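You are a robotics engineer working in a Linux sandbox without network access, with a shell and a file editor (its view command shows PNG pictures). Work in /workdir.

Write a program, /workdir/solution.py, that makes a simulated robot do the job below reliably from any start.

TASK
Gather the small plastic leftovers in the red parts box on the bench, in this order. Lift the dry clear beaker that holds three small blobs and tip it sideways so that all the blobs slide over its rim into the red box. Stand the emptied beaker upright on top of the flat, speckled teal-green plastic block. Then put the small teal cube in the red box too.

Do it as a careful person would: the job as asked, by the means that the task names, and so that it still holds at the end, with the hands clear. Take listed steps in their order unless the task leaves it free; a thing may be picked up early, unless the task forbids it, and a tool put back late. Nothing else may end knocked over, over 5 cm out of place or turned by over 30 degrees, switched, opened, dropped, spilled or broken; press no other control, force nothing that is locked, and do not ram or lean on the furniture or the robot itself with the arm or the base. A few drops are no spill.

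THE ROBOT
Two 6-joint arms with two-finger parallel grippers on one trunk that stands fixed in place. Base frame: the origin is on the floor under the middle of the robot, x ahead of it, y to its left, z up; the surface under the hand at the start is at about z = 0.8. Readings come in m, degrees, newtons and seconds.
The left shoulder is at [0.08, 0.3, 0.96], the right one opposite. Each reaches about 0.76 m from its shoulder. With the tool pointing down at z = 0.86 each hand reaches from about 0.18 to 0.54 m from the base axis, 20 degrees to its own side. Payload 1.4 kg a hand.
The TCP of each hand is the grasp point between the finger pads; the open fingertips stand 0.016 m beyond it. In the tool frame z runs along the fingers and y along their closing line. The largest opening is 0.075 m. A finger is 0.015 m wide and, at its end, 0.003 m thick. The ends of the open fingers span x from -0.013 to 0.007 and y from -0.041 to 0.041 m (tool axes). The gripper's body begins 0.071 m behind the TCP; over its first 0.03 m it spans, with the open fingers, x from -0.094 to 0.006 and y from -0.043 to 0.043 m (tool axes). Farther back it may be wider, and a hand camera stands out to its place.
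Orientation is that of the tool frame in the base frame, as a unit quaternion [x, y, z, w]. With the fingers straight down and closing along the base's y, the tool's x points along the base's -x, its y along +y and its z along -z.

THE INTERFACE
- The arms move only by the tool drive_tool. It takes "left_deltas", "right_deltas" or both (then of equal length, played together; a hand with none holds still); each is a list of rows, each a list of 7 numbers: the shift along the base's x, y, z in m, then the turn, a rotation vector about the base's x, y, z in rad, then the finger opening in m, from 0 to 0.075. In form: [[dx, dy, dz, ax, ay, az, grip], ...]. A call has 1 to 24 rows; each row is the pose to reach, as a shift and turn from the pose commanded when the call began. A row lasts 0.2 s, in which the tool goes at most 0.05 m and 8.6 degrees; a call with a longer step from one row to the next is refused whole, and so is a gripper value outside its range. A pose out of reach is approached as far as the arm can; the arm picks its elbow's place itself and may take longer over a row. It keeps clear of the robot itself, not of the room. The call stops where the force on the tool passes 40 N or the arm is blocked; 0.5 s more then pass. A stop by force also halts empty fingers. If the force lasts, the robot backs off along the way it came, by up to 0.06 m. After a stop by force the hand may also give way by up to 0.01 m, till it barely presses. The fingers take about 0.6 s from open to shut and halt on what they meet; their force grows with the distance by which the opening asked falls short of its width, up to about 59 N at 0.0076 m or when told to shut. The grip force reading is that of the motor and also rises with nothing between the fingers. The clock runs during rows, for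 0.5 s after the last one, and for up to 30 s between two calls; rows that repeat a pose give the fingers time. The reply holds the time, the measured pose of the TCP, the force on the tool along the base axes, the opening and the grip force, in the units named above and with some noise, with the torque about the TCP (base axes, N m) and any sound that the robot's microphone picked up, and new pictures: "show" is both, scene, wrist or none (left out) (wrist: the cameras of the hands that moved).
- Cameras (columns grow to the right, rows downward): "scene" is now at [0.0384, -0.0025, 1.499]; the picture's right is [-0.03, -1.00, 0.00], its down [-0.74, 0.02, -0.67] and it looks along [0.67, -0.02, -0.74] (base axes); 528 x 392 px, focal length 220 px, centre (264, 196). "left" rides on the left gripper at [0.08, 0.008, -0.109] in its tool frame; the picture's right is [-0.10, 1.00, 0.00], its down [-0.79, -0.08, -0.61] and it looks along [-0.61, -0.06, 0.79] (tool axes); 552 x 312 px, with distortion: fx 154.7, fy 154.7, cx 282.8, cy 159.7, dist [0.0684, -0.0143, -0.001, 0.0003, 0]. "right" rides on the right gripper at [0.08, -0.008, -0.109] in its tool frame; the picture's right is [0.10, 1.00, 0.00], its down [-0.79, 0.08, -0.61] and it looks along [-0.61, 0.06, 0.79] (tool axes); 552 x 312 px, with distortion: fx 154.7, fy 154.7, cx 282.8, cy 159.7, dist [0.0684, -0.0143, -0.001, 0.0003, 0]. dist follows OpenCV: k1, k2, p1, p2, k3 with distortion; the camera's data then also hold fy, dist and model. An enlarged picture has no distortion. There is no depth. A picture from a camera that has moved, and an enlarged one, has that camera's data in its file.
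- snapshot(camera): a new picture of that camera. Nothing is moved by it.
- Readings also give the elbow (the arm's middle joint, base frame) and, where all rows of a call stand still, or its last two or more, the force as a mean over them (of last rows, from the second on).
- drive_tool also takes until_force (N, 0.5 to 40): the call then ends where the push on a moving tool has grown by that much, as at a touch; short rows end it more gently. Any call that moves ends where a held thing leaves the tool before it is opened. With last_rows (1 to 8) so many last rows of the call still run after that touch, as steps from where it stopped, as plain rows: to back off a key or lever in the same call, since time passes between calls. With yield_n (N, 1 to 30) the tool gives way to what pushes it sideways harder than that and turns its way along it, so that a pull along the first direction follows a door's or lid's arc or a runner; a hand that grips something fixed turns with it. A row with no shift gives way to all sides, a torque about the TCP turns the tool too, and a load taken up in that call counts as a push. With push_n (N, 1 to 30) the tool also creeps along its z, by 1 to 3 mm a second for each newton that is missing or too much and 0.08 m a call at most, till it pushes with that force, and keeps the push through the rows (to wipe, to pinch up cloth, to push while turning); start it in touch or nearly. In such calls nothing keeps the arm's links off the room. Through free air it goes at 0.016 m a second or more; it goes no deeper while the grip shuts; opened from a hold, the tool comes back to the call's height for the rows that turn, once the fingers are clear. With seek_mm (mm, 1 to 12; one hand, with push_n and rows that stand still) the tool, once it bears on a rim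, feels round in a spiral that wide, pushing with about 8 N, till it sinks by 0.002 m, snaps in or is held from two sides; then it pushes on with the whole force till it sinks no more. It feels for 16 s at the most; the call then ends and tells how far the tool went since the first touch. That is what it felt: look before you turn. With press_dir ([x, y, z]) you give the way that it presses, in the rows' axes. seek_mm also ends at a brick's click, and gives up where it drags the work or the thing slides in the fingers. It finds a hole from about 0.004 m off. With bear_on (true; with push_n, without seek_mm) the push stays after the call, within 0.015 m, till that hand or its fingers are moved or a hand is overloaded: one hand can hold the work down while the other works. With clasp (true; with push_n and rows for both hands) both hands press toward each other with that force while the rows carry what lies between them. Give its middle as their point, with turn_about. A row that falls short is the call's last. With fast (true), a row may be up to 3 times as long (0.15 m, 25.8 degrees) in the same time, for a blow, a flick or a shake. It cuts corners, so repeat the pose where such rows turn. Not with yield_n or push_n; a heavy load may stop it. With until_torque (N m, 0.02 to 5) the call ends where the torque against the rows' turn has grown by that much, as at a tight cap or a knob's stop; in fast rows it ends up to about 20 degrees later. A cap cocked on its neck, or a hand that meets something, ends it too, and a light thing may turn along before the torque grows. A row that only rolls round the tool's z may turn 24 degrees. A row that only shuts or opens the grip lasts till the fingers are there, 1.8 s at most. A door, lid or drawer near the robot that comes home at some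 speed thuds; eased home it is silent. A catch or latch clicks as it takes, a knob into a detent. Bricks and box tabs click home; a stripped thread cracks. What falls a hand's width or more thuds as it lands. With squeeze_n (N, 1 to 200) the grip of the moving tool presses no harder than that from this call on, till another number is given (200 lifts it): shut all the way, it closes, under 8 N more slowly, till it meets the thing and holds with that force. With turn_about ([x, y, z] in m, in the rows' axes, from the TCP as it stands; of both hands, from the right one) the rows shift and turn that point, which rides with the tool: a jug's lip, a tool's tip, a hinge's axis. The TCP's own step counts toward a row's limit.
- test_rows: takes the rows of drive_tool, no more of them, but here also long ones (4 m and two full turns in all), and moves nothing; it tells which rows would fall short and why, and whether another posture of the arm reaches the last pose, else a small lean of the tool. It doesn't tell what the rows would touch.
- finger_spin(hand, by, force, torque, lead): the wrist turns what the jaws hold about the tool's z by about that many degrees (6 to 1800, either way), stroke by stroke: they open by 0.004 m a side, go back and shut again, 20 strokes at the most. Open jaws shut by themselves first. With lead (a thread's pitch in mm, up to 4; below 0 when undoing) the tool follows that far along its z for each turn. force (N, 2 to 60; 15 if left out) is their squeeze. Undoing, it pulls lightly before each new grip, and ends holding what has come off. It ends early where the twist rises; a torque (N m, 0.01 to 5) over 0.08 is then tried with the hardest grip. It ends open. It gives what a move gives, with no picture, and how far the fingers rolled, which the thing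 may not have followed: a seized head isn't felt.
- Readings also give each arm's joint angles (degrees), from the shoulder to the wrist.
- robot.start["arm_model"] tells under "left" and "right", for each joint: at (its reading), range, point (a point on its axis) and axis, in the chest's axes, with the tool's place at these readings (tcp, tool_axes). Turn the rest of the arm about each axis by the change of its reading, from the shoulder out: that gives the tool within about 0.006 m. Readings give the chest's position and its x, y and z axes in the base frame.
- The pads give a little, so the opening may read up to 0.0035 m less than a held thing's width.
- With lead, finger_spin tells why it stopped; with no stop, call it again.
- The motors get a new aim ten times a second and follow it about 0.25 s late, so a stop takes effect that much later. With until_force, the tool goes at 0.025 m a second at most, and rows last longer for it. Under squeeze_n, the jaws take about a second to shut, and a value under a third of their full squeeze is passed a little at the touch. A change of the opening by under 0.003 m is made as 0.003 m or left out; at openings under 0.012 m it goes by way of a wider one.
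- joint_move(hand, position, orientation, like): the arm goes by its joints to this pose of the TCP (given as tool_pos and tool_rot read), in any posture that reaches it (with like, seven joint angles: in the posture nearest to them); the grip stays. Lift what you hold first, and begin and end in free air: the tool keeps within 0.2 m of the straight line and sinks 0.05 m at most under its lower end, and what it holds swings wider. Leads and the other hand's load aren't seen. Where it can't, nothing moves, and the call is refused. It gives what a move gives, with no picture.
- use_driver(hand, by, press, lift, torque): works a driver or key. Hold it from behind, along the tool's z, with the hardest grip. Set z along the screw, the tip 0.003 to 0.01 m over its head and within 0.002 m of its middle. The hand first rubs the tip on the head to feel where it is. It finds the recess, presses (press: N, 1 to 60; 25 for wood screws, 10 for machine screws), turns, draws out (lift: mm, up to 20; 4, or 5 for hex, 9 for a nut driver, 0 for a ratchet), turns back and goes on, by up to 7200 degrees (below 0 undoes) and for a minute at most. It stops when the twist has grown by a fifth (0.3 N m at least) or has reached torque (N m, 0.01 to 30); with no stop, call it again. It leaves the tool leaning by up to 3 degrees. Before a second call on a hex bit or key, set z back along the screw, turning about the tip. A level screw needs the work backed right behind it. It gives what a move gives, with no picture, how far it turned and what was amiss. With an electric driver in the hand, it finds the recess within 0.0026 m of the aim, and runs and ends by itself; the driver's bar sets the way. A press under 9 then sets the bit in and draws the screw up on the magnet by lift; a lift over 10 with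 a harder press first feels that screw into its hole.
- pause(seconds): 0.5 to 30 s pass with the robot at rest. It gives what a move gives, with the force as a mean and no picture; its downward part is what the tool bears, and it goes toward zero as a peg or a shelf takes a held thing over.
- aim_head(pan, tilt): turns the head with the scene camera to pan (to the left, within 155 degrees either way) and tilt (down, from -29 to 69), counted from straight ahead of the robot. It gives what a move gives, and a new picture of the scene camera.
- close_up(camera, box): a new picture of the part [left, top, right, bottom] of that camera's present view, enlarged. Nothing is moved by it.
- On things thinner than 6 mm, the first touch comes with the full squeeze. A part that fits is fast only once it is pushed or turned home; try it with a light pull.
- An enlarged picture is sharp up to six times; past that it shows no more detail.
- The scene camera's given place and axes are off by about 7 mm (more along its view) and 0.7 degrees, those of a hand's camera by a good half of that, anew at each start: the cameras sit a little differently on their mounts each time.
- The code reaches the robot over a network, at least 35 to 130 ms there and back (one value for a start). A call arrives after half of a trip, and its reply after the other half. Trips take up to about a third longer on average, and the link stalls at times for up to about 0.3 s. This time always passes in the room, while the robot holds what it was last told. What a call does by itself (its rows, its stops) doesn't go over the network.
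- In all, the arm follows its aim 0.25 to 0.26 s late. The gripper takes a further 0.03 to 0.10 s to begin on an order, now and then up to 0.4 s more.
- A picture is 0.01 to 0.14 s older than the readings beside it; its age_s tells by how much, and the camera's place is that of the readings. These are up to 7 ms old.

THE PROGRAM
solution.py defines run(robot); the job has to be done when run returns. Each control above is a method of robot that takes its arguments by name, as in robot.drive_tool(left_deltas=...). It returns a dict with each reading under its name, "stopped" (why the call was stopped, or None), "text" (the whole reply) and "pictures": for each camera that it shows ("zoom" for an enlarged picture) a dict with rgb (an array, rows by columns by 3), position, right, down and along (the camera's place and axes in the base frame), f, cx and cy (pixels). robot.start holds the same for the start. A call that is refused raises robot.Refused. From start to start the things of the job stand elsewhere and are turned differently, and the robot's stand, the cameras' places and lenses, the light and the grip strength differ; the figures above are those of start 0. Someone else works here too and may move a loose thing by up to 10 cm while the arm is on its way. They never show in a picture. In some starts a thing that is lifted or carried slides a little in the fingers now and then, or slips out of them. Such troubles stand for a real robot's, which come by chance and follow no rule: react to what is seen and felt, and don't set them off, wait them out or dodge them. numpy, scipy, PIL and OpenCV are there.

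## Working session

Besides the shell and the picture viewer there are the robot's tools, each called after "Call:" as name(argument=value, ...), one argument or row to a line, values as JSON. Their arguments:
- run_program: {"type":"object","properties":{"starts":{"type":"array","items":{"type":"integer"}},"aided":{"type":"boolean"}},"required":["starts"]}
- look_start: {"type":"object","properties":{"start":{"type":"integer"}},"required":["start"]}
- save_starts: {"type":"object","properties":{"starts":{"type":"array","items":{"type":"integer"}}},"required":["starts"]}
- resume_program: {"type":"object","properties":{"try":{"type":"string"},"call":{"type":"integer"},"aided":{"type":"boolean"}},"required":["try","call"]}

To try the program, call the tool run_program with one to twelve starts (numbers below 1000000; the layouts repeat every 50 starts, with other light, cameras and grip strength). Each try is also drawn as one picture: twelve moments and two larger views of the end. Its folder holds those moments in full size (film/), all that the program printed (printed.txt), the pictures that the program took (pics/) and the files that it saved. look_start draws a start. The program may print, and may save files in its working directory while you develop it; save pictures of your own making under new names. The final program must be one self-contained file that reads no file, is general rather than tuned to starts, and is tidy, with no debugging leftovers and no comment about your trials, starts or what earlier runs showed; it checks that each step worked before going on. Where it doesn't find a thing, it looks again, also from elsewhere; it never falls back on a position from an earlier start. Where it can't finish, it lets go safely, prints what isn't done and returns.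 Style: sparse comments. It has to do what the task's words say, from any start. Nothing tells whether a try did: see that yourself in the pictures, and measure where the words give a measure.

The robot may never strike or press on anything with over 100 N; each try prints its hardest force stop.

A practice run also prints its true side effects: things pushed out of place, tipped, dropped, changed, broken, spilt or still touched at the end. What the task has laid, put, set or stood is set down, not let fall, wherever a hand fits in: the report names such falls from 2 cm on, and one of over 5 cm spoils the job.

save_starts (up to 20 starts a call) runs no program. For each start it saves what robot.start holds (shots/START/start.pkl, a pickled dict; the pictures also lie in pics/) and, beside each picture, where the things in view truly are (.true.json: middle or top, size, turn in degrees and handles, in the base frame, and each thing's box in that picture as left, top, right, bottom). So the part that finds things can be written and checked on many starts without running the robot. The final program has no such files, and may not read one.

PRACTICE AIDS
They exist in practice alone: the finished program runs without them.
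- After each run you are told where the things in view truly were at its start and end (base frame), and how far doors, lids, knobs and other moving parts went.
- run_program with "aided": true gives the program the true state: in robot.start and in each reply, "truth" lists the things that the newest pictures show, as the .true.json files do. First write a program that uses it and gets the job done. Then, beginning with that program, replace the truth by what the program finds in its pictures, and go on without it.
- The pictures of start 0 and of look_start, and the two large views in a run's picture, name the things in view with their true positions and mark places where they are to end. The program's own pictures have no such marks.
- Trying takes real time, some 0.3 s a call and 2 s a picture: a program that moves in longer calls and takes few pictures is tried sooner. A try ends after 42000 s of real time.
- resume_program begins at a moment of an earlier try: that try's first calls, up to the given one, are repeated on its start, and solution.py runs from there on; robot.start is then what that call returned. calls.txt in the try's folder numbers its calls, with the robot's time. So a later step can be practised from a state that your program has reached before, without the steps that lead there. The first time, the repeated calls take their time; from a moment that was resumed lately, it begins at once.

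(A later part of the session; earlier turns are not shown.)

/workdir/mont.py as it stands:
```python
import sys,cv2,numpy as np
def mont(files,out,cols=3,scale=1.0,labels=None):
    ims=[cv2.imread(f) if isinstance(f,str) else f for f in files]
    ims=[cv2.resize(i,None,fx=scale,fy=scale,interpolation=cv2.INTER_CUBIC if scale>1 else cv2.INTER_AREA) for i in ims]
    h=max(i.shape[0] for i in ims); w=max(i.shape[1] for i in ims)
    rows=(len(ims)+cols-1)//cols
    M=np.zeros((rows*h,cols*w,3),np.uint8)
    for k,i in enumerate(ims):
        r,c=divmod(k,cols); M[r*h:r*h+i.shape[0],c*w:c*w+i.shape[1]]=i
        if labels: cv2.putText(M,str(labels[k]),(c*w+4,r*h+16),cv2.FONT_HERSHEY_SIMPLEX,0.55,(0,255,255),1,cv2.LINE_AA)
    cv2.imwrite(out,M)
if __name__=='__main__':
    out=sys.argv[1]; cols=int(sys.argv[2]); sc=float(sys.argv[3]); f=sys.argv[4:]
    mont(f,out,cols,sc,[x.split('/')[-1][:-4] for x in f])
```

View /workdir/v/a.png

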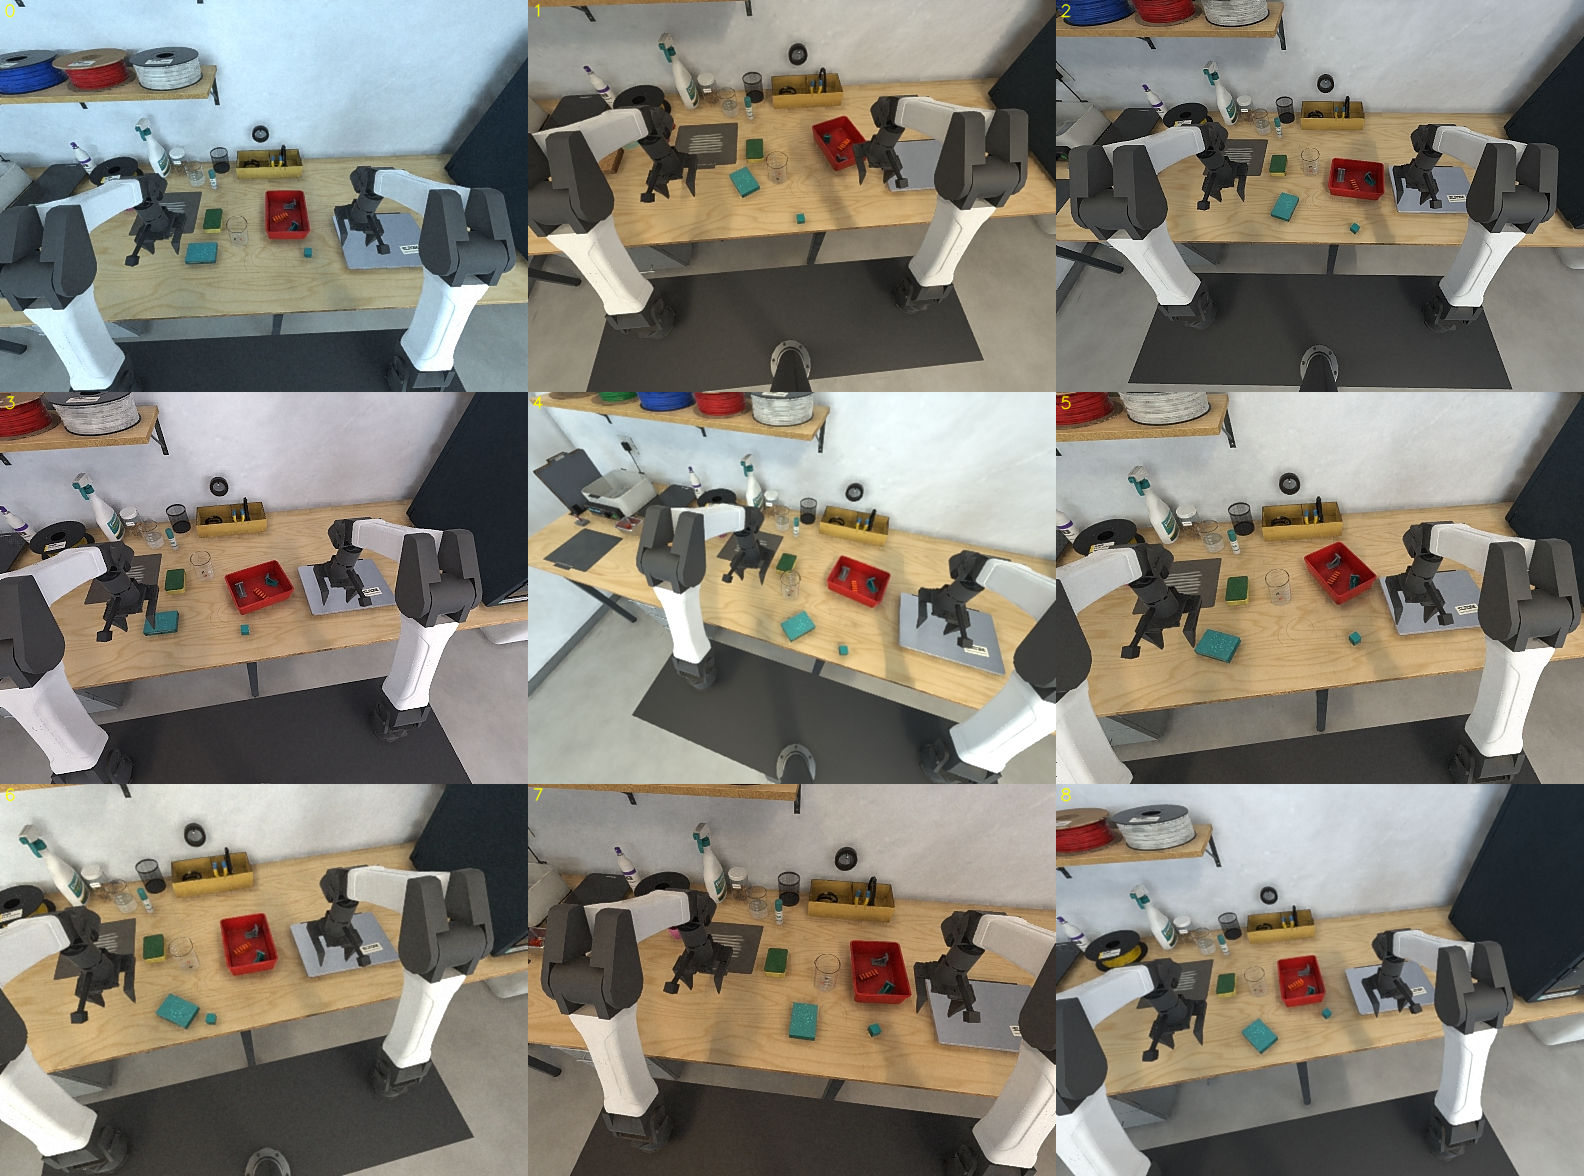

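```bash
cd /workdir; cat > solution.py <<'E'
import numpy as np
def proj(p,X):
    d=np.asarray(X)-p['position']; z=d@p['along']
    return np.array([p['cx']+p['f']*(d@p['right'])/z,p['cy']+p['f']*(d@p['down'])/z])
def run(robot):
    s=robot.start
    print(type(s['truth']), str(s['truth'])[:1500])
    T=s['truth']
    if isinstance(T,dict): T=T.get('things',T)
    p=s['pictures']['scene']
    for n in ['lab beaker','red parts box','printed block','test cube']:
        t=[x for x in T if x['name']==n][0]
        u,v=proj(p,t['centre'])
        r=robot.close_up(camera='scene',box=[u-44,v-33,u+44,v+33])
        z=r['pictures']['zoom']; print(n,{k:(v if k!='rgb' else v.shape) for k,v in z.items()}); print(r['text'])
    u,v=proj(p,s['left_tool_pos'])
    r=robot.close_up(camera='scene',box=[u-66,v-70,u+66,v+40])
    z=r['pictures']['zoom']; print({k:(v if k!='rgb' else v.shape) for k,v in z.items()})
    r=robot.close_up(camera='left',box=[180,100,400,260])
    z=r['pictures']['zoom']; print({k:(v if k!='rgb' else v.shape) for k,v in z.items()})
    rows=[[0,0,0.04*i,0,0,0,0.075] for i in range(1,4)]
    r=robot.drive_tool(left_deltas=rows,show='both'); print(r['text']); print(r.keys())
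    rows=[[0,0,0,0,-0.13*i,0,0.075] for i in range(1,9)]
    print(robot.test_rows(left_deltas=rows))
    r=robot.drive_tool(left_deltas=rows,show='both'); print(r['text'])
    p=r['pictures']['scene']
    u,v=proj(p,r['left_tool_pos'])
    r=robot.close_up(camera='scene',box=[u-88,v-66,u+88,v+66])
E
```

```text
(no output)
```

Call:
run_program(
  starts=[0],
  aided=true,
)

```text
start 0: the program ran to its end; ended at 5 s after 10 calls; force stops 0; side effects: none; picture: runs/003_start0/film.png
truly, at the start (base frame, m): lab beaker middle [0.48, 0.078, 0.847], turned 28.0 degrees; red parts box middle [0.564, -0.099, 0.83], turned 88.0 degrees; printed block middle [0.425, 0.205, 0.811], turned -90.0 degrees; test cube middle [0.409, -0.16, 0.812], turned 172.0 degrees; laptop lid middle [0.454, -0.436, 0.813], turned to -0.0 degrees (shut 0.0, open 125.0); laptop middle [0.454, -0.436, 0.805], turned -90.0 degrees; sponge middle [0.56, 0.18, 0.816]; printed bracket middle [0.503, -0.117, 0.821], turned 138.0 degrees; used print sheet middle [0.618, 0.375, 0.801], turned -90.0 degrees; cable comb middle [0.565, -0.079, 0.811], turned 113.0 degrees; printed bracket middle [0.623, -0.121, 0.821], turned 88.0 degrees; printed pot middle [0.655, 0.54, 0.822], turned -90.0 degrees; glue stick middle [0.76, 0.2, 0.848], turned -90.0 degrees; beaker of water middle [0.8, 0.285, 0.847], turned -90.0 degrees
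truly, at the end (base frame, m): lab beaker middle [0.48, 0.078, 0.847], turned 28.0 degrees; red parts box middle [0.564, -0.099, 0.83], turned 88.0 degrees; printed block middle [0.425, 0.205, 0.811], turned -90.0 degrees; test cube middle [0.409, -0.16, 0.812], turned 172.0 degrees; laptop lid middle [0.454, -0.436, 0.813], turned to -0.0 degrees (shut 0.0, open 125.0); laptop middle [0.454, -0.436, 0.805], turned -90.0 degrees; printed bracket middle [0.503, -0.117, 0.821], turned 138.0 degrees; cable comb middle [0.565, -0.079, 0.811], turned 113.0 degrees; printed bracket middle [0.623, -0.121, 0.821], turned 88.0 degrees; sponge middle [0.56, 0.18, 0.816]; used print sheet middle [0.618, 0.375, 0.801], turned -90.0 degrees; printed pot middle [0.655, 0.54, 0.822], turned -90.0 degrees; glue stick middle [0.76, 0.2, 0.848], turned -90.0 degrees; beaker of water middle [0.8, 0.285, 0.847], turned -90.0 degrees
truly, parts that move: laptop lid turns from 0 (shut) to 125 (open) degrees: -0 at the start, -0 to -0 on the way, -0 at the end
822]}, {'name': 'test cube', 'centre': [0.409, -0.16, 0.812], 'size': [0.025, 0.025, 0.025], 'yaw': 172.0, 'tilt': 0, 'foot_top_z': [0.8, 0.825]}, {'name': 'laptop lid', 'centre': [0.454, -0.436, 0.813], 'handles': [[0.345, -0.436, 0.813]], 'moves': 'turns', 'axis': [0.0, 1.0, 0.0], 'pivot': [0.562, -0.436, 0.812], 'now': -0.0, 'shut_open': [0.0, 125.0]}, {'name': 'laptop', 'centre': [0.454, -0.436, 0.805], 'size': [0.31, 0.218, 0.01], 'yaw': -90.0, 'tilt': 0, 'foot_top_z': [0.8, 0.81]}, {'name': 'printed bracket', 'centre': [0.503, -0.117, 0.821], 'size': [0.044, 0.028, 0.036], 'yaw': 138.0, 'tilt': 0, 'foot_top_z': [0.803, 0.839]}, {'name': 'sponge', 'centre': [0.56, 0.18, 0.816], 'corners': [[0.605, 0.15, 0.829], [0.605, 0.21,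 0.803], [0.515, 0.21, 0.803], [0.515, 0.15, 0.803]], 'top_z': 0.832}, {'name': 'cable comb', 'centre': [0.565, -0.079, 0.811], 'size': [0.06, 0.018, 0.016], 'yaw': 113.0, 'tilt': 0, 'foot_top_z': [0.803, 0.819]}, {'name': 'printed bracket', 'centre': [0.623, -0.121, 0.821], 'size': [0.044, 0.028, 0.036], 'yaw': 88.0, 'tilt': 0, 'foot_top_z': [0.803, 0.839]}, {'name': 'used print sheet', 'centre': [0.618, 0.375, 0.801], 'size': [0.245, 0.234, 0.002], 'yaw': -90.0, 'tilt': 0, 'foot_top_z': [0.8, 0.802]}, {'name': 'printed pot', 'centre': [0.655, 0.54, 0.822], 'size': [0.054, 0.054, 0.045], 'yaw': -90.0, 'tilt': 0, 'foot_top_z': [0.8, 0.845]}, {'name': 'glue stick', 'centre': [0.76, 0.2, 0.848], 'size': [0.025, 0.024, 0.097], 'yaw': -90.0, 'tilt': 0, 'foot_top_z': [0.8, 0.897]}, {'name': 'beaker of water', 'centre': [0.8, 0.285, 0.847], 'size': [0.075, 0.071, 0.095], 'yaw': -90.0, 'tilt': 0, 'foot_top_z': [0.8, 0.895]}], 'pictures': {}}
time_s: 4.5
left_tool_pos: [0.3958, 0.2998, 1.0104]
left_tool_rot: [0.001, 0.871, 0.003, 0.492]
left_wrist_force: [3.2, 1.1, 2.5]
left_ft_torque: [-0.07, 0.14, -0.03]
left_finger_gap: 0.075
left_grasp_force: 0.0
left_joint angles: [0.3, -26.7, 0.0, 135.9, 11.8, 90.5, -0.2]
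left_elbow: [-0.038, 0.2999, 1.1959]
right_tool_pos: [0.3975, -0.3001, 0.8854]
right_tool_rot: [-0.004, 1.0, -0.003, 0.002]
right_wrist_force: [0.4, -0.1, 0.4]
right_ft_torque: [-0.02, 0.05, 0.0]
right_finger_gap: 0.075
right_grasp_force: 0.0
right_joint angles: [0.2, 26.6, 0.0, 93.3, 59.9, 90.3, -0.3]
right_elbow: [0.1979, -0.2999, 1.196]
left joints allow a turn about the tool's z of: [120.0, -120.0]
chest position: [0.0, -0.0001, 0.9601]
chest axes: [[1.0, 0.0, 0.0], [0.0, 1.0, 0.0], [0.0, 0.0, 1.0]]
head pan, tilt: [-1.7, 47.8]
```

```bash
cd /workdir; ls -R runs/003_start0; cat runs/003_start0/calls.txt; cut -c1-420 runs/003_start0/printed.txt | head -40; python3 mont.py v/a.png 3 1 runs/003_start0/pics/*zoom*.png
```

```text
runs/003_start0:
calls.txt
film
film.png
pics
printed.txt
solution.py

runs/003_start0/film:
00_0s.png
01_0s.png
02_2s.png
03_2s.png
04_2s.png
05_2s.png
06_5s.png
07_5s.png
08_5s.png
09_5s.png
10_5s.png
11_5s.png

runs/003_start0/pics:
000_left.json
000_left.png
000_right.json
000_right.png
000_scene.json
000_scene.png
001_zoom.json
001_zoom.png
002_zoom.json
002_zoom.png
003_zoom.json
003_zoom.png
004_zoom.json
004_zoom.png
005_zoom.json
005_zoom.png
006_zoom.json
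006_zoom.png
007_left.json
007_left.png
007_scene.json
007_scene.png
009_left.json
009_left.png
009_scene.json
009_scene.png
010_zoom.json
010_zoom.png
1 0.1 s close_up
2 0.2 s close_up
3 0.4 s close_up
4 0.5 s close_up
5 0.7 s close_up
6 0.8 s close_up
7 2.1 s drive_tool
8 2.3 s test_rows
9 4.5 s drive_tool
10 4.7 s close_up
<class 'list'> [{'name': 'lab beaker', 'centre': [0.48, 0.078, 0.847], 'size': [0.075, 0.071, 0.095], 'yaw': 28.0, 'tilt': 0, 'foot_top_z': [0.8, 0.895]}, {'name': 'red parts box', 'centre': [0.564, -0.099, 0.83], 'size': [0.15, 0.2, 0.06], 'yaw': 88.0, 'tilt': 0, 'foot_top_z': [0.8, 0.86]}, {'name': 'printed block', 'centre': [0.425, 0.205, 0.811], 'size': [0.1, 0.07, 0.022], 'yaw': -90.0, 'tilt': 0, 'foot_top_z': [
lab beaker {'position': array([ 0.0384, -0.0025,  1.499 ]), 'right': array([-0.03  , -0.9996,  0.    ]), 'down': array([-0.7408,  0.0222, -0.6714]), 'along': array([ 0.6711, -0.0201, -0.7411]), 'f': 1304.8, 'cx': 421.4, 'cy': 7.7, 'age_s': 0.045, 'rgb': (392, 528, 3)}
5.94 times; it has an f, cx and cy of its own
red parts box {'position': array([ 0.0384, -0.0025,  1.499 ]), 'right': array([-0.03  , -0.9996,  0.    ]), 'down': array([-0.7408,  0.0222, -0.6714]), 'along': array([ 0.6711, -0.0201, -0.7411]), 'f': 1304.8, 'cx': 140.5, 'cy': 107.5, 'age_s': 0.019, 'rgb': (392, 528, 3)}
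5.94 times; it has an f, cx and cy of its own
printed block {'position': array([ 0.0384, -0.0025,  1.499 ]), 'right': array([-0.03  , -0.9996,  0.    ]), 'down': array([-0.7408,  0.0222, -0.6714]), 'along': array([ 0.6711, -0.0201, -0.7411]), 'f': 1304.8, 'cx': 637.6, 'cy': -111.1, 'age_s': 0.026, 'rgb': (392, 528, 3)}
5.94 times; it has an f, cx and cy of its own
test cube {'position': array([ 0.0384, -0.0025,  1.499 ]), 'right': array([-0.03  , -0.9996,  0.    ]), 'down': array([-0.7408,  0.0222, -0.6714]), 'along': array([ 0.6711, -0.0201, -0.7411]), 'f': 1304.8, 'cx': 13.4, 'cy': -118.2, 'age_s': 0.019, 'rgb': (392, 528, 3)}
5.94 times; it has an f, cx and cy of its own
{'position': array([ 0.0384, -0.0025,  1.499 ]), 'right': array([-0.03  , -0.9996,  0.    ]), 'down': array([-0.7408,  0.0222, -0.6714]), 'along': array([ 0.6711, -0.0201, -0.7411]), 'f': 782.9, 'cx': 621.4, 'cy': 75.5, 'age_s': 0.026, 'rgb': (392, 528, 3)}
{'position': array([0.3148, 0.3073, 0.9997]), 'right': array([0.1075, 0.9942, 0.0051]), 'down': array([ 0.7933, -0.0888,  0.6024]), 'along': array([ 0.5993, -0.0606, -0.7982]), 'f': 309.9, 'cx': 262.7, 'cy': 118.1, 'age_s': 0.041, 'rgb': (315, 552, 3)}
time_s: 2.1
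left_tool_pos: [0.3936, 0.3005, 1.0028]
left_tool_rot: [0.005, 1.0, 0.003, -0.01]
left_wrist_force: [4.8, -1.5, 0.9]
left_ft_torque: [0.03, -0.01, 0.05]
left_finger_gap: 0.075
left_grasp_force: 0.1
left_joint angles: [0.2, 25.7, 0.0, 68.0, 87.5, 90.4, -0.4]
left_elbow: [0.1939, 0.2999, 1.1979]
right_tool_pos: [0.3975, -0.3001, 0.8854]
right_tool_rot: [-0.004, 1.0, -0.003, 0.002]
right_wrist_force: [-0.4, 0.3, 0.2]
right_ft_torque: [0.01, -0.01, -0.02]
right_finger_gap: 0.075
right_grasp_force: 0.1
right_joint angles: [0.2, 26.6, 0.0, 93.3, 59.9, 90.3, -0.3]
right_elbow: [0.1979, -0.2999, 1.196]
left joints allow a turn about the tool's z of: [120.0, -120.0]
chest position: [0.0, -0.0001, 0.9601]
chest axes: [[1.0, 0.0, 0.0], [0.0, 1.0, 0.0], [0.0, 0.0, 1.0]]
head pan, tilt: [-1.7, 47.8]
dict_keys(['stopped', 'text', 'time_s', 'left_tool_pos', 'left_tool_rot', 'left_wrist_force', 'left_ft_torque', 'left_finger_gap', 'left_grasp_force', 'left_joint angles', 'left_elbow', 'right_tool_pos', 'right_tool_rot', 'right_wrist_force', 'right_ft_torque', 'right_finger_gap', 'right_grasp_force', 'right_joint angles', 'right_elbow', "left joints allow a turn about the tool's z of", 'chest position', 'chest axes'
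{'stopped': None, 'text': 'every row is in reach', 'every row is in reach': '', 'truth': [{'name': 'lab beaker', 'centre': [0.48, 0.078, 0.847], 'size': [0.075, 0.071, 0.095], 'yaw': 28.0, 'tilt': 0, 'foot_top_z': [0.8, 0.895]}, {'name': 'red parts box', 'centre': [0.564, -0.099, 0.83], 'size': [0.15, 0.2, 0.06], 'yaw': 88.0, 'tilt': 0, 'foot_top_z': [0.8, 0.86]}, {'name': 'printed block', 'centre': [0.425, 0.205, 0.
time_s: 4.5
left_tool_pos: [0.3958, 0.2998, 1.0104]
left_tool_rot: [0.001, 0.871, 0.003, 0.492]
left_wrist_force: [3.2, 1.1, 2.5]
left_ft_torque: [-0.07, 0.14, -0.03]
left_finger_gap: 0.075
```

View /workdir/v/a.png

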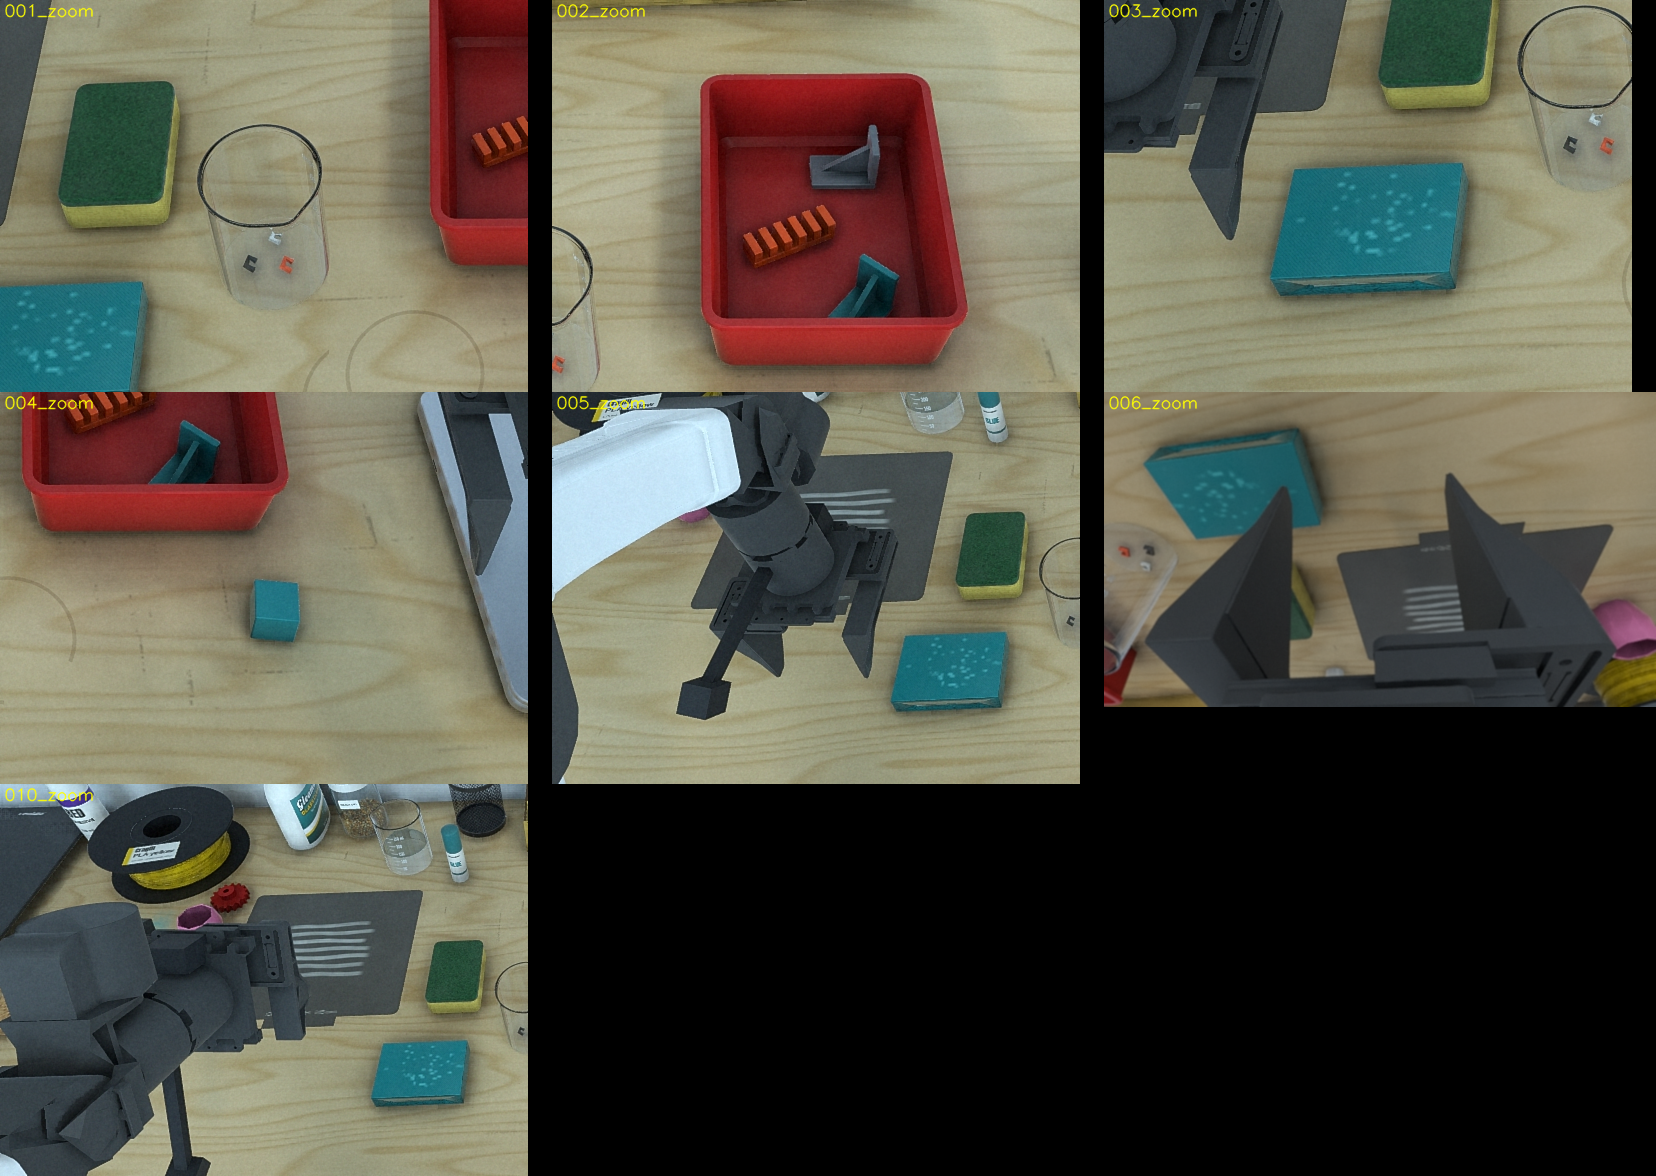

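View /workdir/runs/003_start0/film.png

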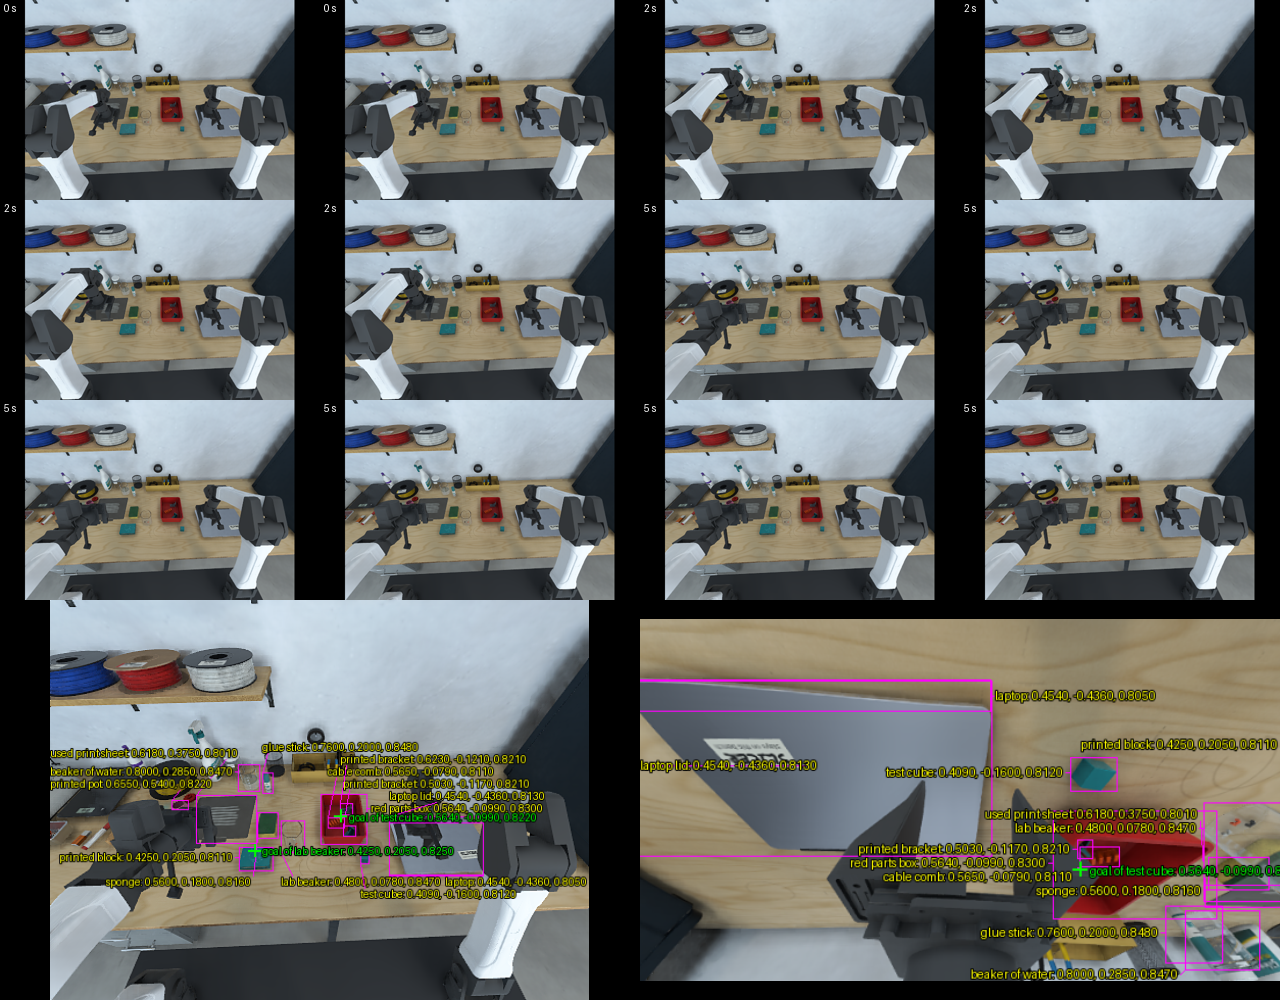

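```bash
cd /workdir; cat > t1.py <<'E'
import cv2,json,numpy as np
im=cv2.imread('runs/003_start0/pics/001_zoom.png'); p=json.load(open('runs/003_start0/pics/001_zoom.json'))
c=im[110:320,180:350]; c=cv2.resize(c,None,fx=5,fy=5,interpolation=cv2.INTER_CUBIC)
h=cv2.imread('runs/003_start0/pics/009_left.png'); h=cv2.resize(h,None,fx=1.7,fy=1.7,interpolation=cv2.INTER_CUBIC)
M=np.zeros((1050,850+h.shape[1],3),np.uint8); M[:,:850]=c; M[:h.shape[0],850:]=h
h=cv2.imread('runs/003_start0/pics/007_left.png'); h=cv2.resize(h,None,fx=1.65,fy=1.65,interpolation=cv2.INTER_CUBIC)
M[532:532+h.shape[0],850:850+h.shape[1]]=h
cv2.imwrite('v/a.png',M)
E
python3 t1.py
```

```text
(no output)
```

View /workdir/v/a.png

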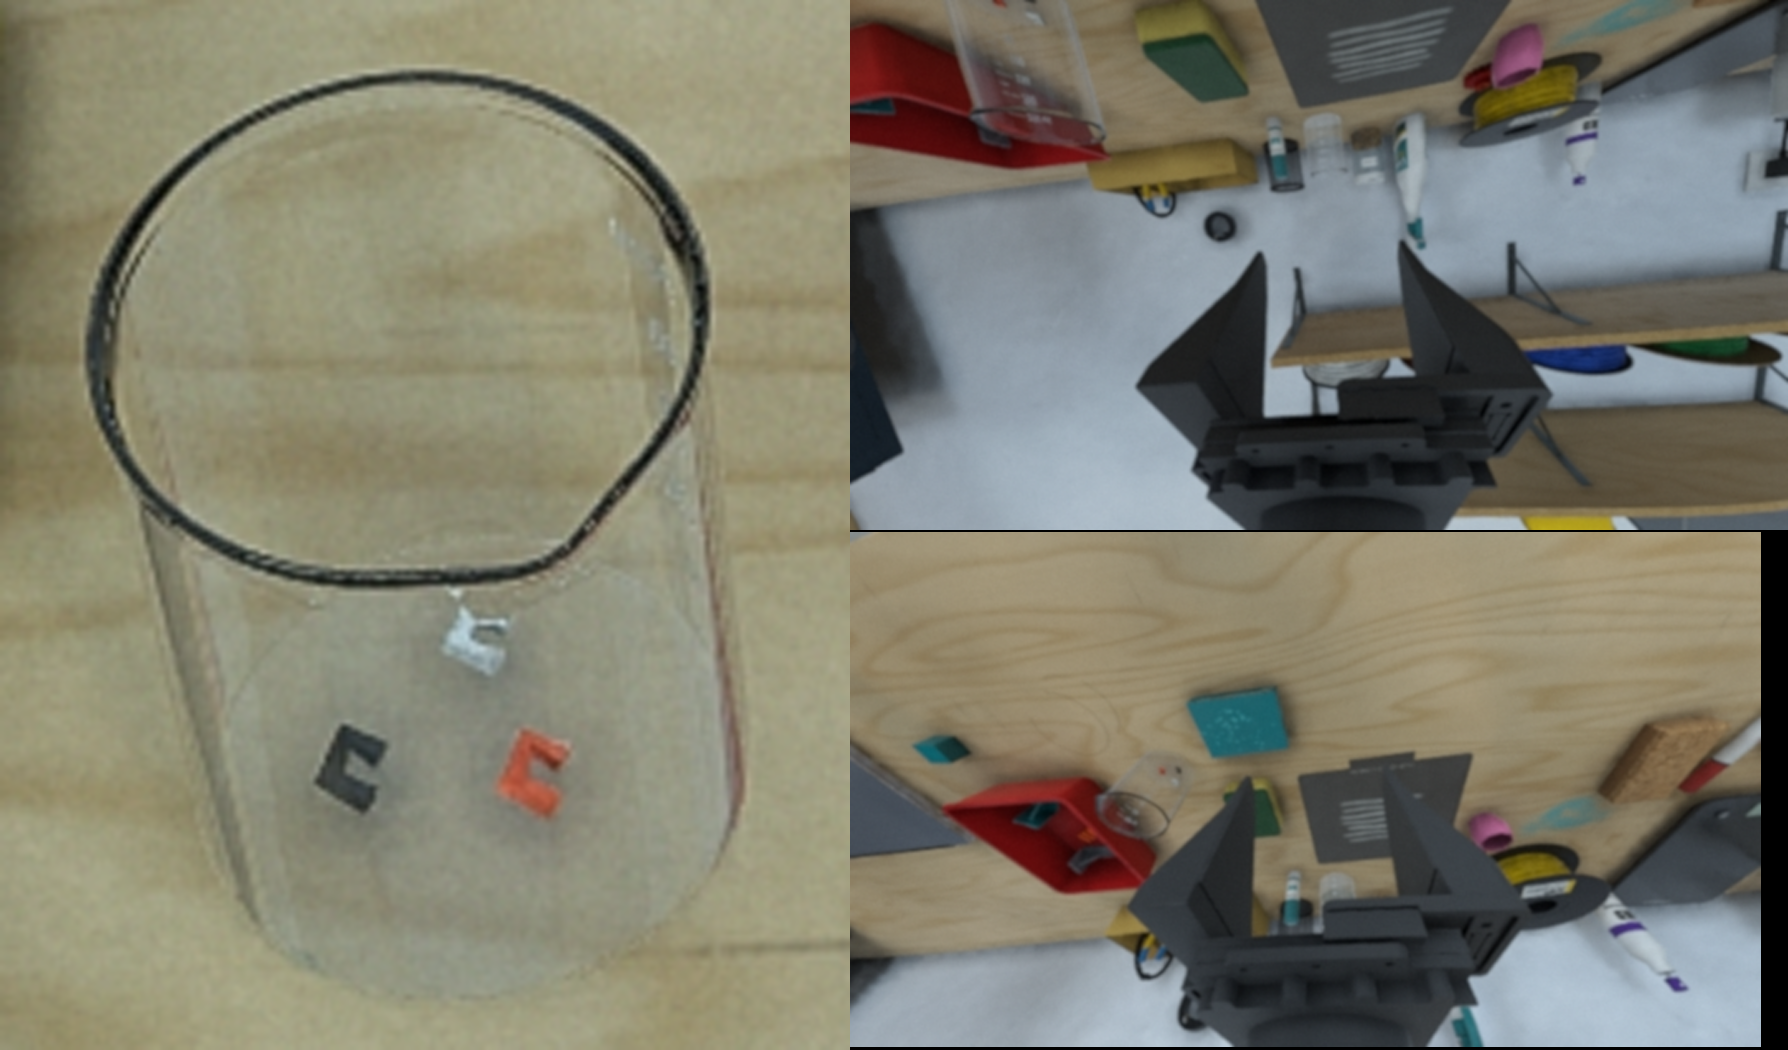

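```bash
cd /workdir; mkdir -p dev; cat > dev/kin.py <<'E'
import numpy as np
from scipy.spatial.transform import Rotation

UP = np.array([0.0, 0.0, 1.0])
SIDE = {"left": 1.0, "right": -1.0}
UPPER, FORE, FORE_BEND, WRIST = 0.264, 0.2522, np.radians(13.76), 0.074
WRIST_TO_TCP = np.array([0.0441, 0.0, 0.1664])
JOINT_LO = np.array([-148.0, -88.0, 13.76, -88.0, 2.0, -118.0])
JOINT_HI = np.array([173.0, 118.0, 175.0, 88.0, 178.0, 118.0])


def rot(axis, deg):
    return Rotation.from_rotvec(np.radians(deg) * np.asarray(axis, float)).as_matrix()


def tool_frame(yaw, pitch, roll=0.0):
    """Fingers point toward azimuth yaw and pitch degrees under the horizon."""
    a = np.stack(np.broadcast_arrays(yaw, 90.0 + np.asarray(pitch), roll), -1)
    return Rotation.from_euler("ZYZ", a.reshape(-1, 3), degrees=True).as_matrix().reshape(a.shape[:-1] + (3, 3))


def joints(hand, p, R):
    s = SIDE[hand]
    w = p - R @ WRIST_TO_TCP - np.array([0.06, 0.3 * s, 0.96])
    az = np.arctan2(w[..., 1], w[..., 0])
    out = np.stack([np.cos(az), np.sin(az), 0 * az], -1)
    side = np.cross(UP, out)
    z = R[..., 2]
    pitch = np.arctan2((z * out).sum(-1), z[..., 2]) % (2 * np.pi)
    yaw = np.arcsin(np.clip((z * side).sum(-1), -1, 1))
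    x0 = out * np.cos(pitch)[..., None] - UP * np.sin(pitch)[..., None]
    roll = np.arctan2(-(R[..., 1] * x0).sum(-1), (R[..., 0] * x0).sum(-1))
    r = np.hypot(w[..., 0], w[..., 1]) - 0.02 - WRIST * np.sin(pitch)
    h = w[..., 2] - WRIST * np.cos(pitch)
    span = np.hypot(r, h)
    bend = np.arccos(np.clip((span ** 2 - UPPER ** 2 - FORE ** 2) / (2 * UPPER * FORE), -1, 1))
    shoulder = np.arctan2(r, h) - np.arctan2(FORE * np.sin(bend), UPPER + FORE * np.cos(bend))
    elbow = bend + FORE_BEND
    q = np.stack([-s * az, shoulder, elbow, pitch - shoulder - elbow, np.pi / 2 + s * yaw, -s * roll], -1)
    return np.degrees(q), UPPER + FORE - span
E
cat > t1.py <<'E'
import pickle,sys; sys.path.insert(0,'dev')
from kin import *
np.set_printoptions(precision=2,suppress=True)
for s in range(4):
    st=pickle.load(open(f'shots/{s}/start.pkl','rb'))
    for h in SIDE:
        q,m=joints(h,np.array(st[h+'_tool_pos']),Rotation.from_quat(st[h+'_tool_rot']).as_matrix())
        print(q,st[h+'_joint angles'],m)
print(joints('left',np.array([0.3958, 0.2998, 1.0104]),Rotation.from_quat([0.001, 0.871, 0.003, 0.492]).as_matrix()))
print(tool_frame(0,90), tool_frame(0,30))
for s in range(0,40,3):
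    st=pickle.load(open(f'shots/{s}/start.pkl','rb'))
    R=Rotation.from_quat(st['left_tool_rot']).as_matrix(); p=st['pictures']['left']
    print(s,st['left_tool_pos'],st['right_tool_pos'][2],(R.T@(p['position']-st['left_tool_pos'])*1000),R.T@p['along'],R.T@p['right'],p['f'],p['fy'],p['cx'],p['cy'],p['dist'],st['pictures']['scene']['f'],st['pictures']['scene']['position'],st['chest position'])
E
python3 t1.py
```

```text
[ 0.31 26.65 92.49 61.54 90.46 -0.26] [0.3, 26.6, 0.0, 92.6, 61.5, 90.4, -0.3] 0.11705624290518113
[ 0.17 26.63 93.24 59.89 90.34 -0.29] [0.1, 26.6, 0.0, 93.3, 59.9, 90.3, -0.2] 0.11920751690185188
[ 0.29 26.76 93.19 59.72 90.34 -0.17] [0.3, 26.7, 0.0, 93.3, 59.7, 90.3, -0.3] 0.11903775830827612
[ 0.23 26.8  93.23 59.85 90.23 -0.23] [0.3, 26.8, 0.0, 93.3, 59.8, 90.3, -0.3] 0.11917792606871896
[-0.23 26.35 91.86 62.48 89.66 -0.23] [-0.3, 26.3, 0.0, 92.0, 62.4, 89.6, -0.3] 0.11525801218685544
[-0.3  26.77 93.25 59.87 89.77 -0.3 ] [-0.3, 26.8, 0.0, 93.3, 59.8, 89.7, -0.3] 0.11922005090656534
[ 0.27 26.73 93.24 59.92 90.23 -0.19] [0.3, 26.8, 0.0, 93.2, 60.0, 90.2, -0.2] 0.11919195734009336
[ 0.26 26.78 93.34 59.77 89.54 -0.32] [0.3, 26.8, 0.0, 93.3, 59.8, 89.6, -0.3] 0.11947631415514931
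(array([  0.29, -26.65, 135.8 ,  11.93,  90.5 ,  -0.12]), np.float64(0.26588156405097646))
[[-1.  0.  0.]
 [ 0.  1.  0.]
 [-0.  0. -1.]] [[-0.5   0.    0.87]
 [ 0.    1.    0.  ]
 [-0.87  0.   -0.5 ]]
0 [0.3946, 0.2997, 0.8892] 0.8854 [  81.2     7.77 -109.47] [-0.61 -0.06  0.79] [-0.1  1.   0. ] 154.7 154.7 282.8 159.7 [ 0.07 -0.01 -0.    0.    0.  ] 219.7 [ 0.04 -0.    1.5 ] [0.0, -0.0001, 0.9601]
3 [0.3973, 0.2992, 0.8849] 0.8842 [  79.95    9.   -109.52] [-0.61 -0.06  0.79] [-0.1  1.   0. ] 154.7 154.7 282.8 159.7 [ 0.07 -0.01 -0.    0.    0.  ] 229.2 [ 0.03 -0.01  1.49] [0.0001, 0.0, 0.9598]
6 [0.3928, 0.3006, 0.8872] 0.8841 [  79.35    8.5  -109.69] [-0.61 -0.06  0.79] [-0.1  1.   0. ] 154.7 154.7 282.8 159.7 [ 0.07 -0.01 -0.    0.    0.  ] 251.7 [ 0.02 -0.01  1.48] [0.0001, 0.0, 0.9601]
9 [0.3959, 0.301, 0.8873] 0.8842 [  80.84    7.94 -109.53] [-0.61 -0.06  0.79] [-0.1  1.  -0. ] 154.7 154.7 282.8 159.7 [ 0.07 -0.01 -0.    0.    0.  ] 245.0 [ 0.04 -0.02  1.5 ] [-0.0, -0.0001, 0.9599]
12 [0.3979, 0.2992, 0.8854] 0.8848 [  80.03    8.8  -109.79] [-0.61 -0.06  0.79] [-0.1  1.  -0. ] 154.7 154.7 282.8 159.7 [ 0.07 -0.01 -0.    0.    0.  ] 217.9 [ 0.02 -0.01  1.48] [0.0, -0.0001, 0.9601]
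15 [0.3975, 0.2991, 0.8856] 0.8845 [  79.05    8.66 -109.66] [-0.61 -0.06  0.79] [-0.1  1.  -0. ] 154.7 154.7 282.8 159.7 [ 0.07 -0.01 -0.    0.    0.  ] 209.0 [ 0.02 -0.02  1.48] [-0.0001, -0.0001, 0.9599]
18 [0.3976, 0.3013, 0.8848] 0.8841 [  80.75    7.68 -109.89] [-0.61 -0.06  0.79] [-0.1  1.   0. ] 154.7 154.7 282.8 159.7 [ 0.07 -0.01 -0.    0.    0.  ] 255.7 [0.03 0.01 1.49] [-0.0001, -0.0, 0.9599]
21 [0.3979, 0.2975, 0.8852] 0.8847 [  79.21    7.59 -109.74] [-0.61 -0.06  0.79] [-0.1   0.99 -0.  ] 154.7 154.7 282.8 159.7 [ 0.07 -0.01 -0.    0.    0.  ] 273.5 [0.04 0.01 1.5 ] [-0.0001, -0.0, 0.96]
24 [0.3967, 0.2972, 0.8866] 0.8844 [  79.7     7.14 -108.2 ] [-0.61 -0.06  0.79] [-0.1  1.  -0. ] 154.7 154.7 282.8 159.7 [ 0.07 -0.01 -0.    0.    0.  ] 216.7 [0.03 0.   1.49] [-0.0001, -0.0001, 0.9601]
27 [0.3961, 0.3003, 0.8851] 0.8843 [  80.74    7.02 -109.84] [-0.61 -0.06  0.79] [-0.1  1.  -0. ] 154.7 154.7 282.8 159.7 [ 0.07 -0.01 -0.    0.    0.  ] 218.5 [0.02 0.02 1.48] [-0.0001, 0.0, 0.96]
30 [0.3976, 0.2998, 0.8851] 0.8843 [  79.14    7.76 -109.77] [-0.61 -0.06  0.79] [-0.1  1.  -0. ] 154.7 154.7 282.8 159.7 [ 0.07 -0.01 -0.    0.    0.  ] 265.1 [ 0.03 -0.    1.49] [-0.0001, -0.0, 0.96]
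33 [0.3974, 0.3034, 0.8847] 0.8845 [  80.98    7.16 -109.52] [-0.61 -0.06  0.79] [-0.1  1.  -0. ] 154.7 154.7 282.8 159.7 [ 0.07 -0.01 -0.    0.    0.  ] 201.4 [0.04 0.03 1.51] [-0.0001, 0.0001, 0.9599]
36 [0.3967, 0.3028, 0.8855] 0.8844 [  79.9     6.98 -109.45] [-0.61 -0.06  0.79] [-0.1  1.   0. ] 154.7 154.7 282.8 159.7 [ 0.07 -0.01 -0.    0.    0.  ] 229.8 [0.03 0.01 1.49] [0.0, -0.0002, 0.9599]
39 [0.3977, 0.2995, 0.8855] 0.8846 [  80.17    8.85 -109.41] [-0.61 -0.06  0.79] [-0.1  1.   0. ] 154.7 154.7 282.8 159.7 [ 0.07 -0.01 -0.    0.    0.  ] 225.2 [0.03 0.01 1.49] [-0.0001, 0.0002, 0.9601]
```

```bash
cd /workdir; cat > dev/exp_lib.py <<'E'
import pickle
from scipy.spatial.transform import Slerp
def proj(p,X):
    d=np.asarray(X)-p['position']; z=d@p['along']
    return np.stack([p['cx']+p['f']*(d@p['right'])/z,p['cy']+p['f']*(d@p['down'])/z],-1)
class X:
    def __init__(s,robot):
        s.r=robot; s.last=robot.start; s.log=[]
        s.cmd={h:s.pose(h) for h in SIDE}; s.grip={h:0.075 for h in SIDE}
    def pose(s,h): return np.array(s.last[h+'_tool_pos']),Rotation.from_quat(s.last[h+'_tool_rot']).as_matrix()
    def truth(s,n): return [t for t in s.r.start['truth'] if t['name']==n][0]
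    def move(s,h,p,R,grip=None,step=0.035,turn=7,hold=1,**kw):
        p=np.array(p,float); p0,R0=s.cmd[h]
        if grip is not None: s.grip[h]=grip
        rv=Rotation.from_matrix(R@R0.T).as_rotvec()
        n=int(max(1,np.ceil(np.linalg.norm(p-p0)/step),np.ceil(np.degrees(np.linalg.norm(rv))/turn)))
        ts=list(np.arange(1,n+1)/n)+[1]*hold; t0=0
        while ts:
            c,ts=ts[:24],ts[24:]
            rows=[[*((p-p0)*(t-t0)),*(rv*(t-t0)),s.grip[h]] for t in c]; t0=c[-1]
            s.last=s.r.drive_tool(**{h+'_deltas':rows},**kw)
            if s.last['stopped']: print('STOP',s.last['stopped']); break
        s.cmd[h]=(p,R)
        pm,Rm=s.pose(h)
        print(h,'cmd',np.round(p,4),'err mm',np.round((pm-p)*1000,1),'deg',np.round(np.degrees(Rotation.from_matrix(Rm@R.T).as_rotvec()),1),'F',s.last[h+'_wrist_force'],'q',s.last[h+'_joint angles'],'gap',s.last[h+'_finger_gap'],s.last[h+'_grasp_force'])
        return s.last
    def keep(s,tag,r,key):
        s.log.append(dict(tag=tag,pic=r['pictures'][key],read={k:v for k,v in s.last.items() if k not in('pictures','text')},truth=r.get('truth')))
    def snap(s,tag,cam):
        s.keep(tag,s.r.snapshot(camera=cam),cam)
    def zoom(s,tag,cam,box):
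        s.keep(tag,s.r.close_up(camera=cam,box=[float(b) for b in box]),'zoom')
    def zoom_at(s,tag,P,w=44):
        u,v=proj(s.r.start['pictures']['scene'],P); s.zoom(tag,'scene',[u-w,v-w*.75,u+w,v+w*.75])
    def save(s): pickle.dump(s.log,open('log.pkl','wb'))
E
cat > t1.py <<'E'
import sys; sys.path.insert(0,'dev')
from kin import *
np.set_printoptions(precision=2,suppress=True)
p=np.array([0.45,0.0,1.08]); c=np.array([0.038,0,1.499]); v=(p-c)/np.linalg.norm(p-c)
G=np.array(np.meshgrid(np.arange(-100,20,5.),np.arange(-30,60,5.),np.arange(-115,116,5.))).reshape(3,-1)
R=tool_frame(*G); q,m=joints('left',p,R)
ok=(q>JOINT_LO+8).all(1)&(q<JOINT_HI-8).all(1)&(m>0.005)
for ax in (0,1):
  for sg in (1,-1):
    sc=np.where(ok,sg*R[:,:,ax]@v,-1); i=sc.argmax(); print(ax,sg,G[:,i],sc[i],q[i])
E
python3 t1.py
```

```text
0 1 [-90.   0.  45.] 0.9999645234870694 [ 20.42  13.14 115.45 -38.59  20.42 -45.  ]
0 -1 [ -90.    5. -115.] 0.9356316494625893 [ 17.14  28.38  97.57 -19.42  17.83  99.22]
1 1 [-90.   0. -45.] 0.9999645234870692 [ 17.6   24.99  99.21 -34.2   17.6   45.  ]
1 -1 [-70. -10. 115.] 0.9525921812971114 [  28.68   18.95  135.04  -77.21   49.44 -106.32]
```

```bash
cd /workdir; cat > dev/e1.py <<'E'
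def run(robot):
    x=X(robot); h='left'
    B=np.array(x.truth('lab beaker')['centre'])
    x.move(h,[0.42,0.28,1.0],tool_frame(0,70))
    x.move(h,[0.45,0.12,1.08],tool_frame(-60,10))
    for roll in (45,-45):
        R=tool_frame(-90,0,roll)
        x.move(h,[0.45,0.0,1.08],R)
        x.zoom_at('shape',np.array([0.45,0.0,1.08])-0.1*R[:,2],70)
        x.zoom_at('shape',np.array([0.45,0.0,1.08])-0.04*R[:,2],44)
    x.move(h,[0.45,0.12,1.08],tool_frame(-60,10))
    az=np.degrees(np.arctan2(B[1]-0.3,B[0]-0.06)); u=rot(UP,az)[:,0]
    for back,z,pitch in [(0.05,1.03,60),(0.05,0.98,40),(0.09,0.92,35),(0.08,0.87,35),(0.05,0.865,35)]:
        x.move(h,np.r_[B[:2]-back*u[:2],z],tool_frame(az,pitch))
        x.snap('hand',h)
    x.zoom('handzoom',h,[170,60,390,200])
    x.zoom_at('near',B)
    v=np.cross(UP,u); p,R=x.cmd[h]
    p=p-0.02*u
    for d in [0,2,4,6,8,10,8,6,4,2,0,-2,-4,0]:
        x.move(h,p+v*d/1000,R,hold=0)
    x.move(h,np.r_[B[:2]-0.08*u[:2],1.0],R)
    x.save()
E
cat dev/kin.py dev/exp_lib.py dev/e1.py > solution.py
```

```text
(no output)
```

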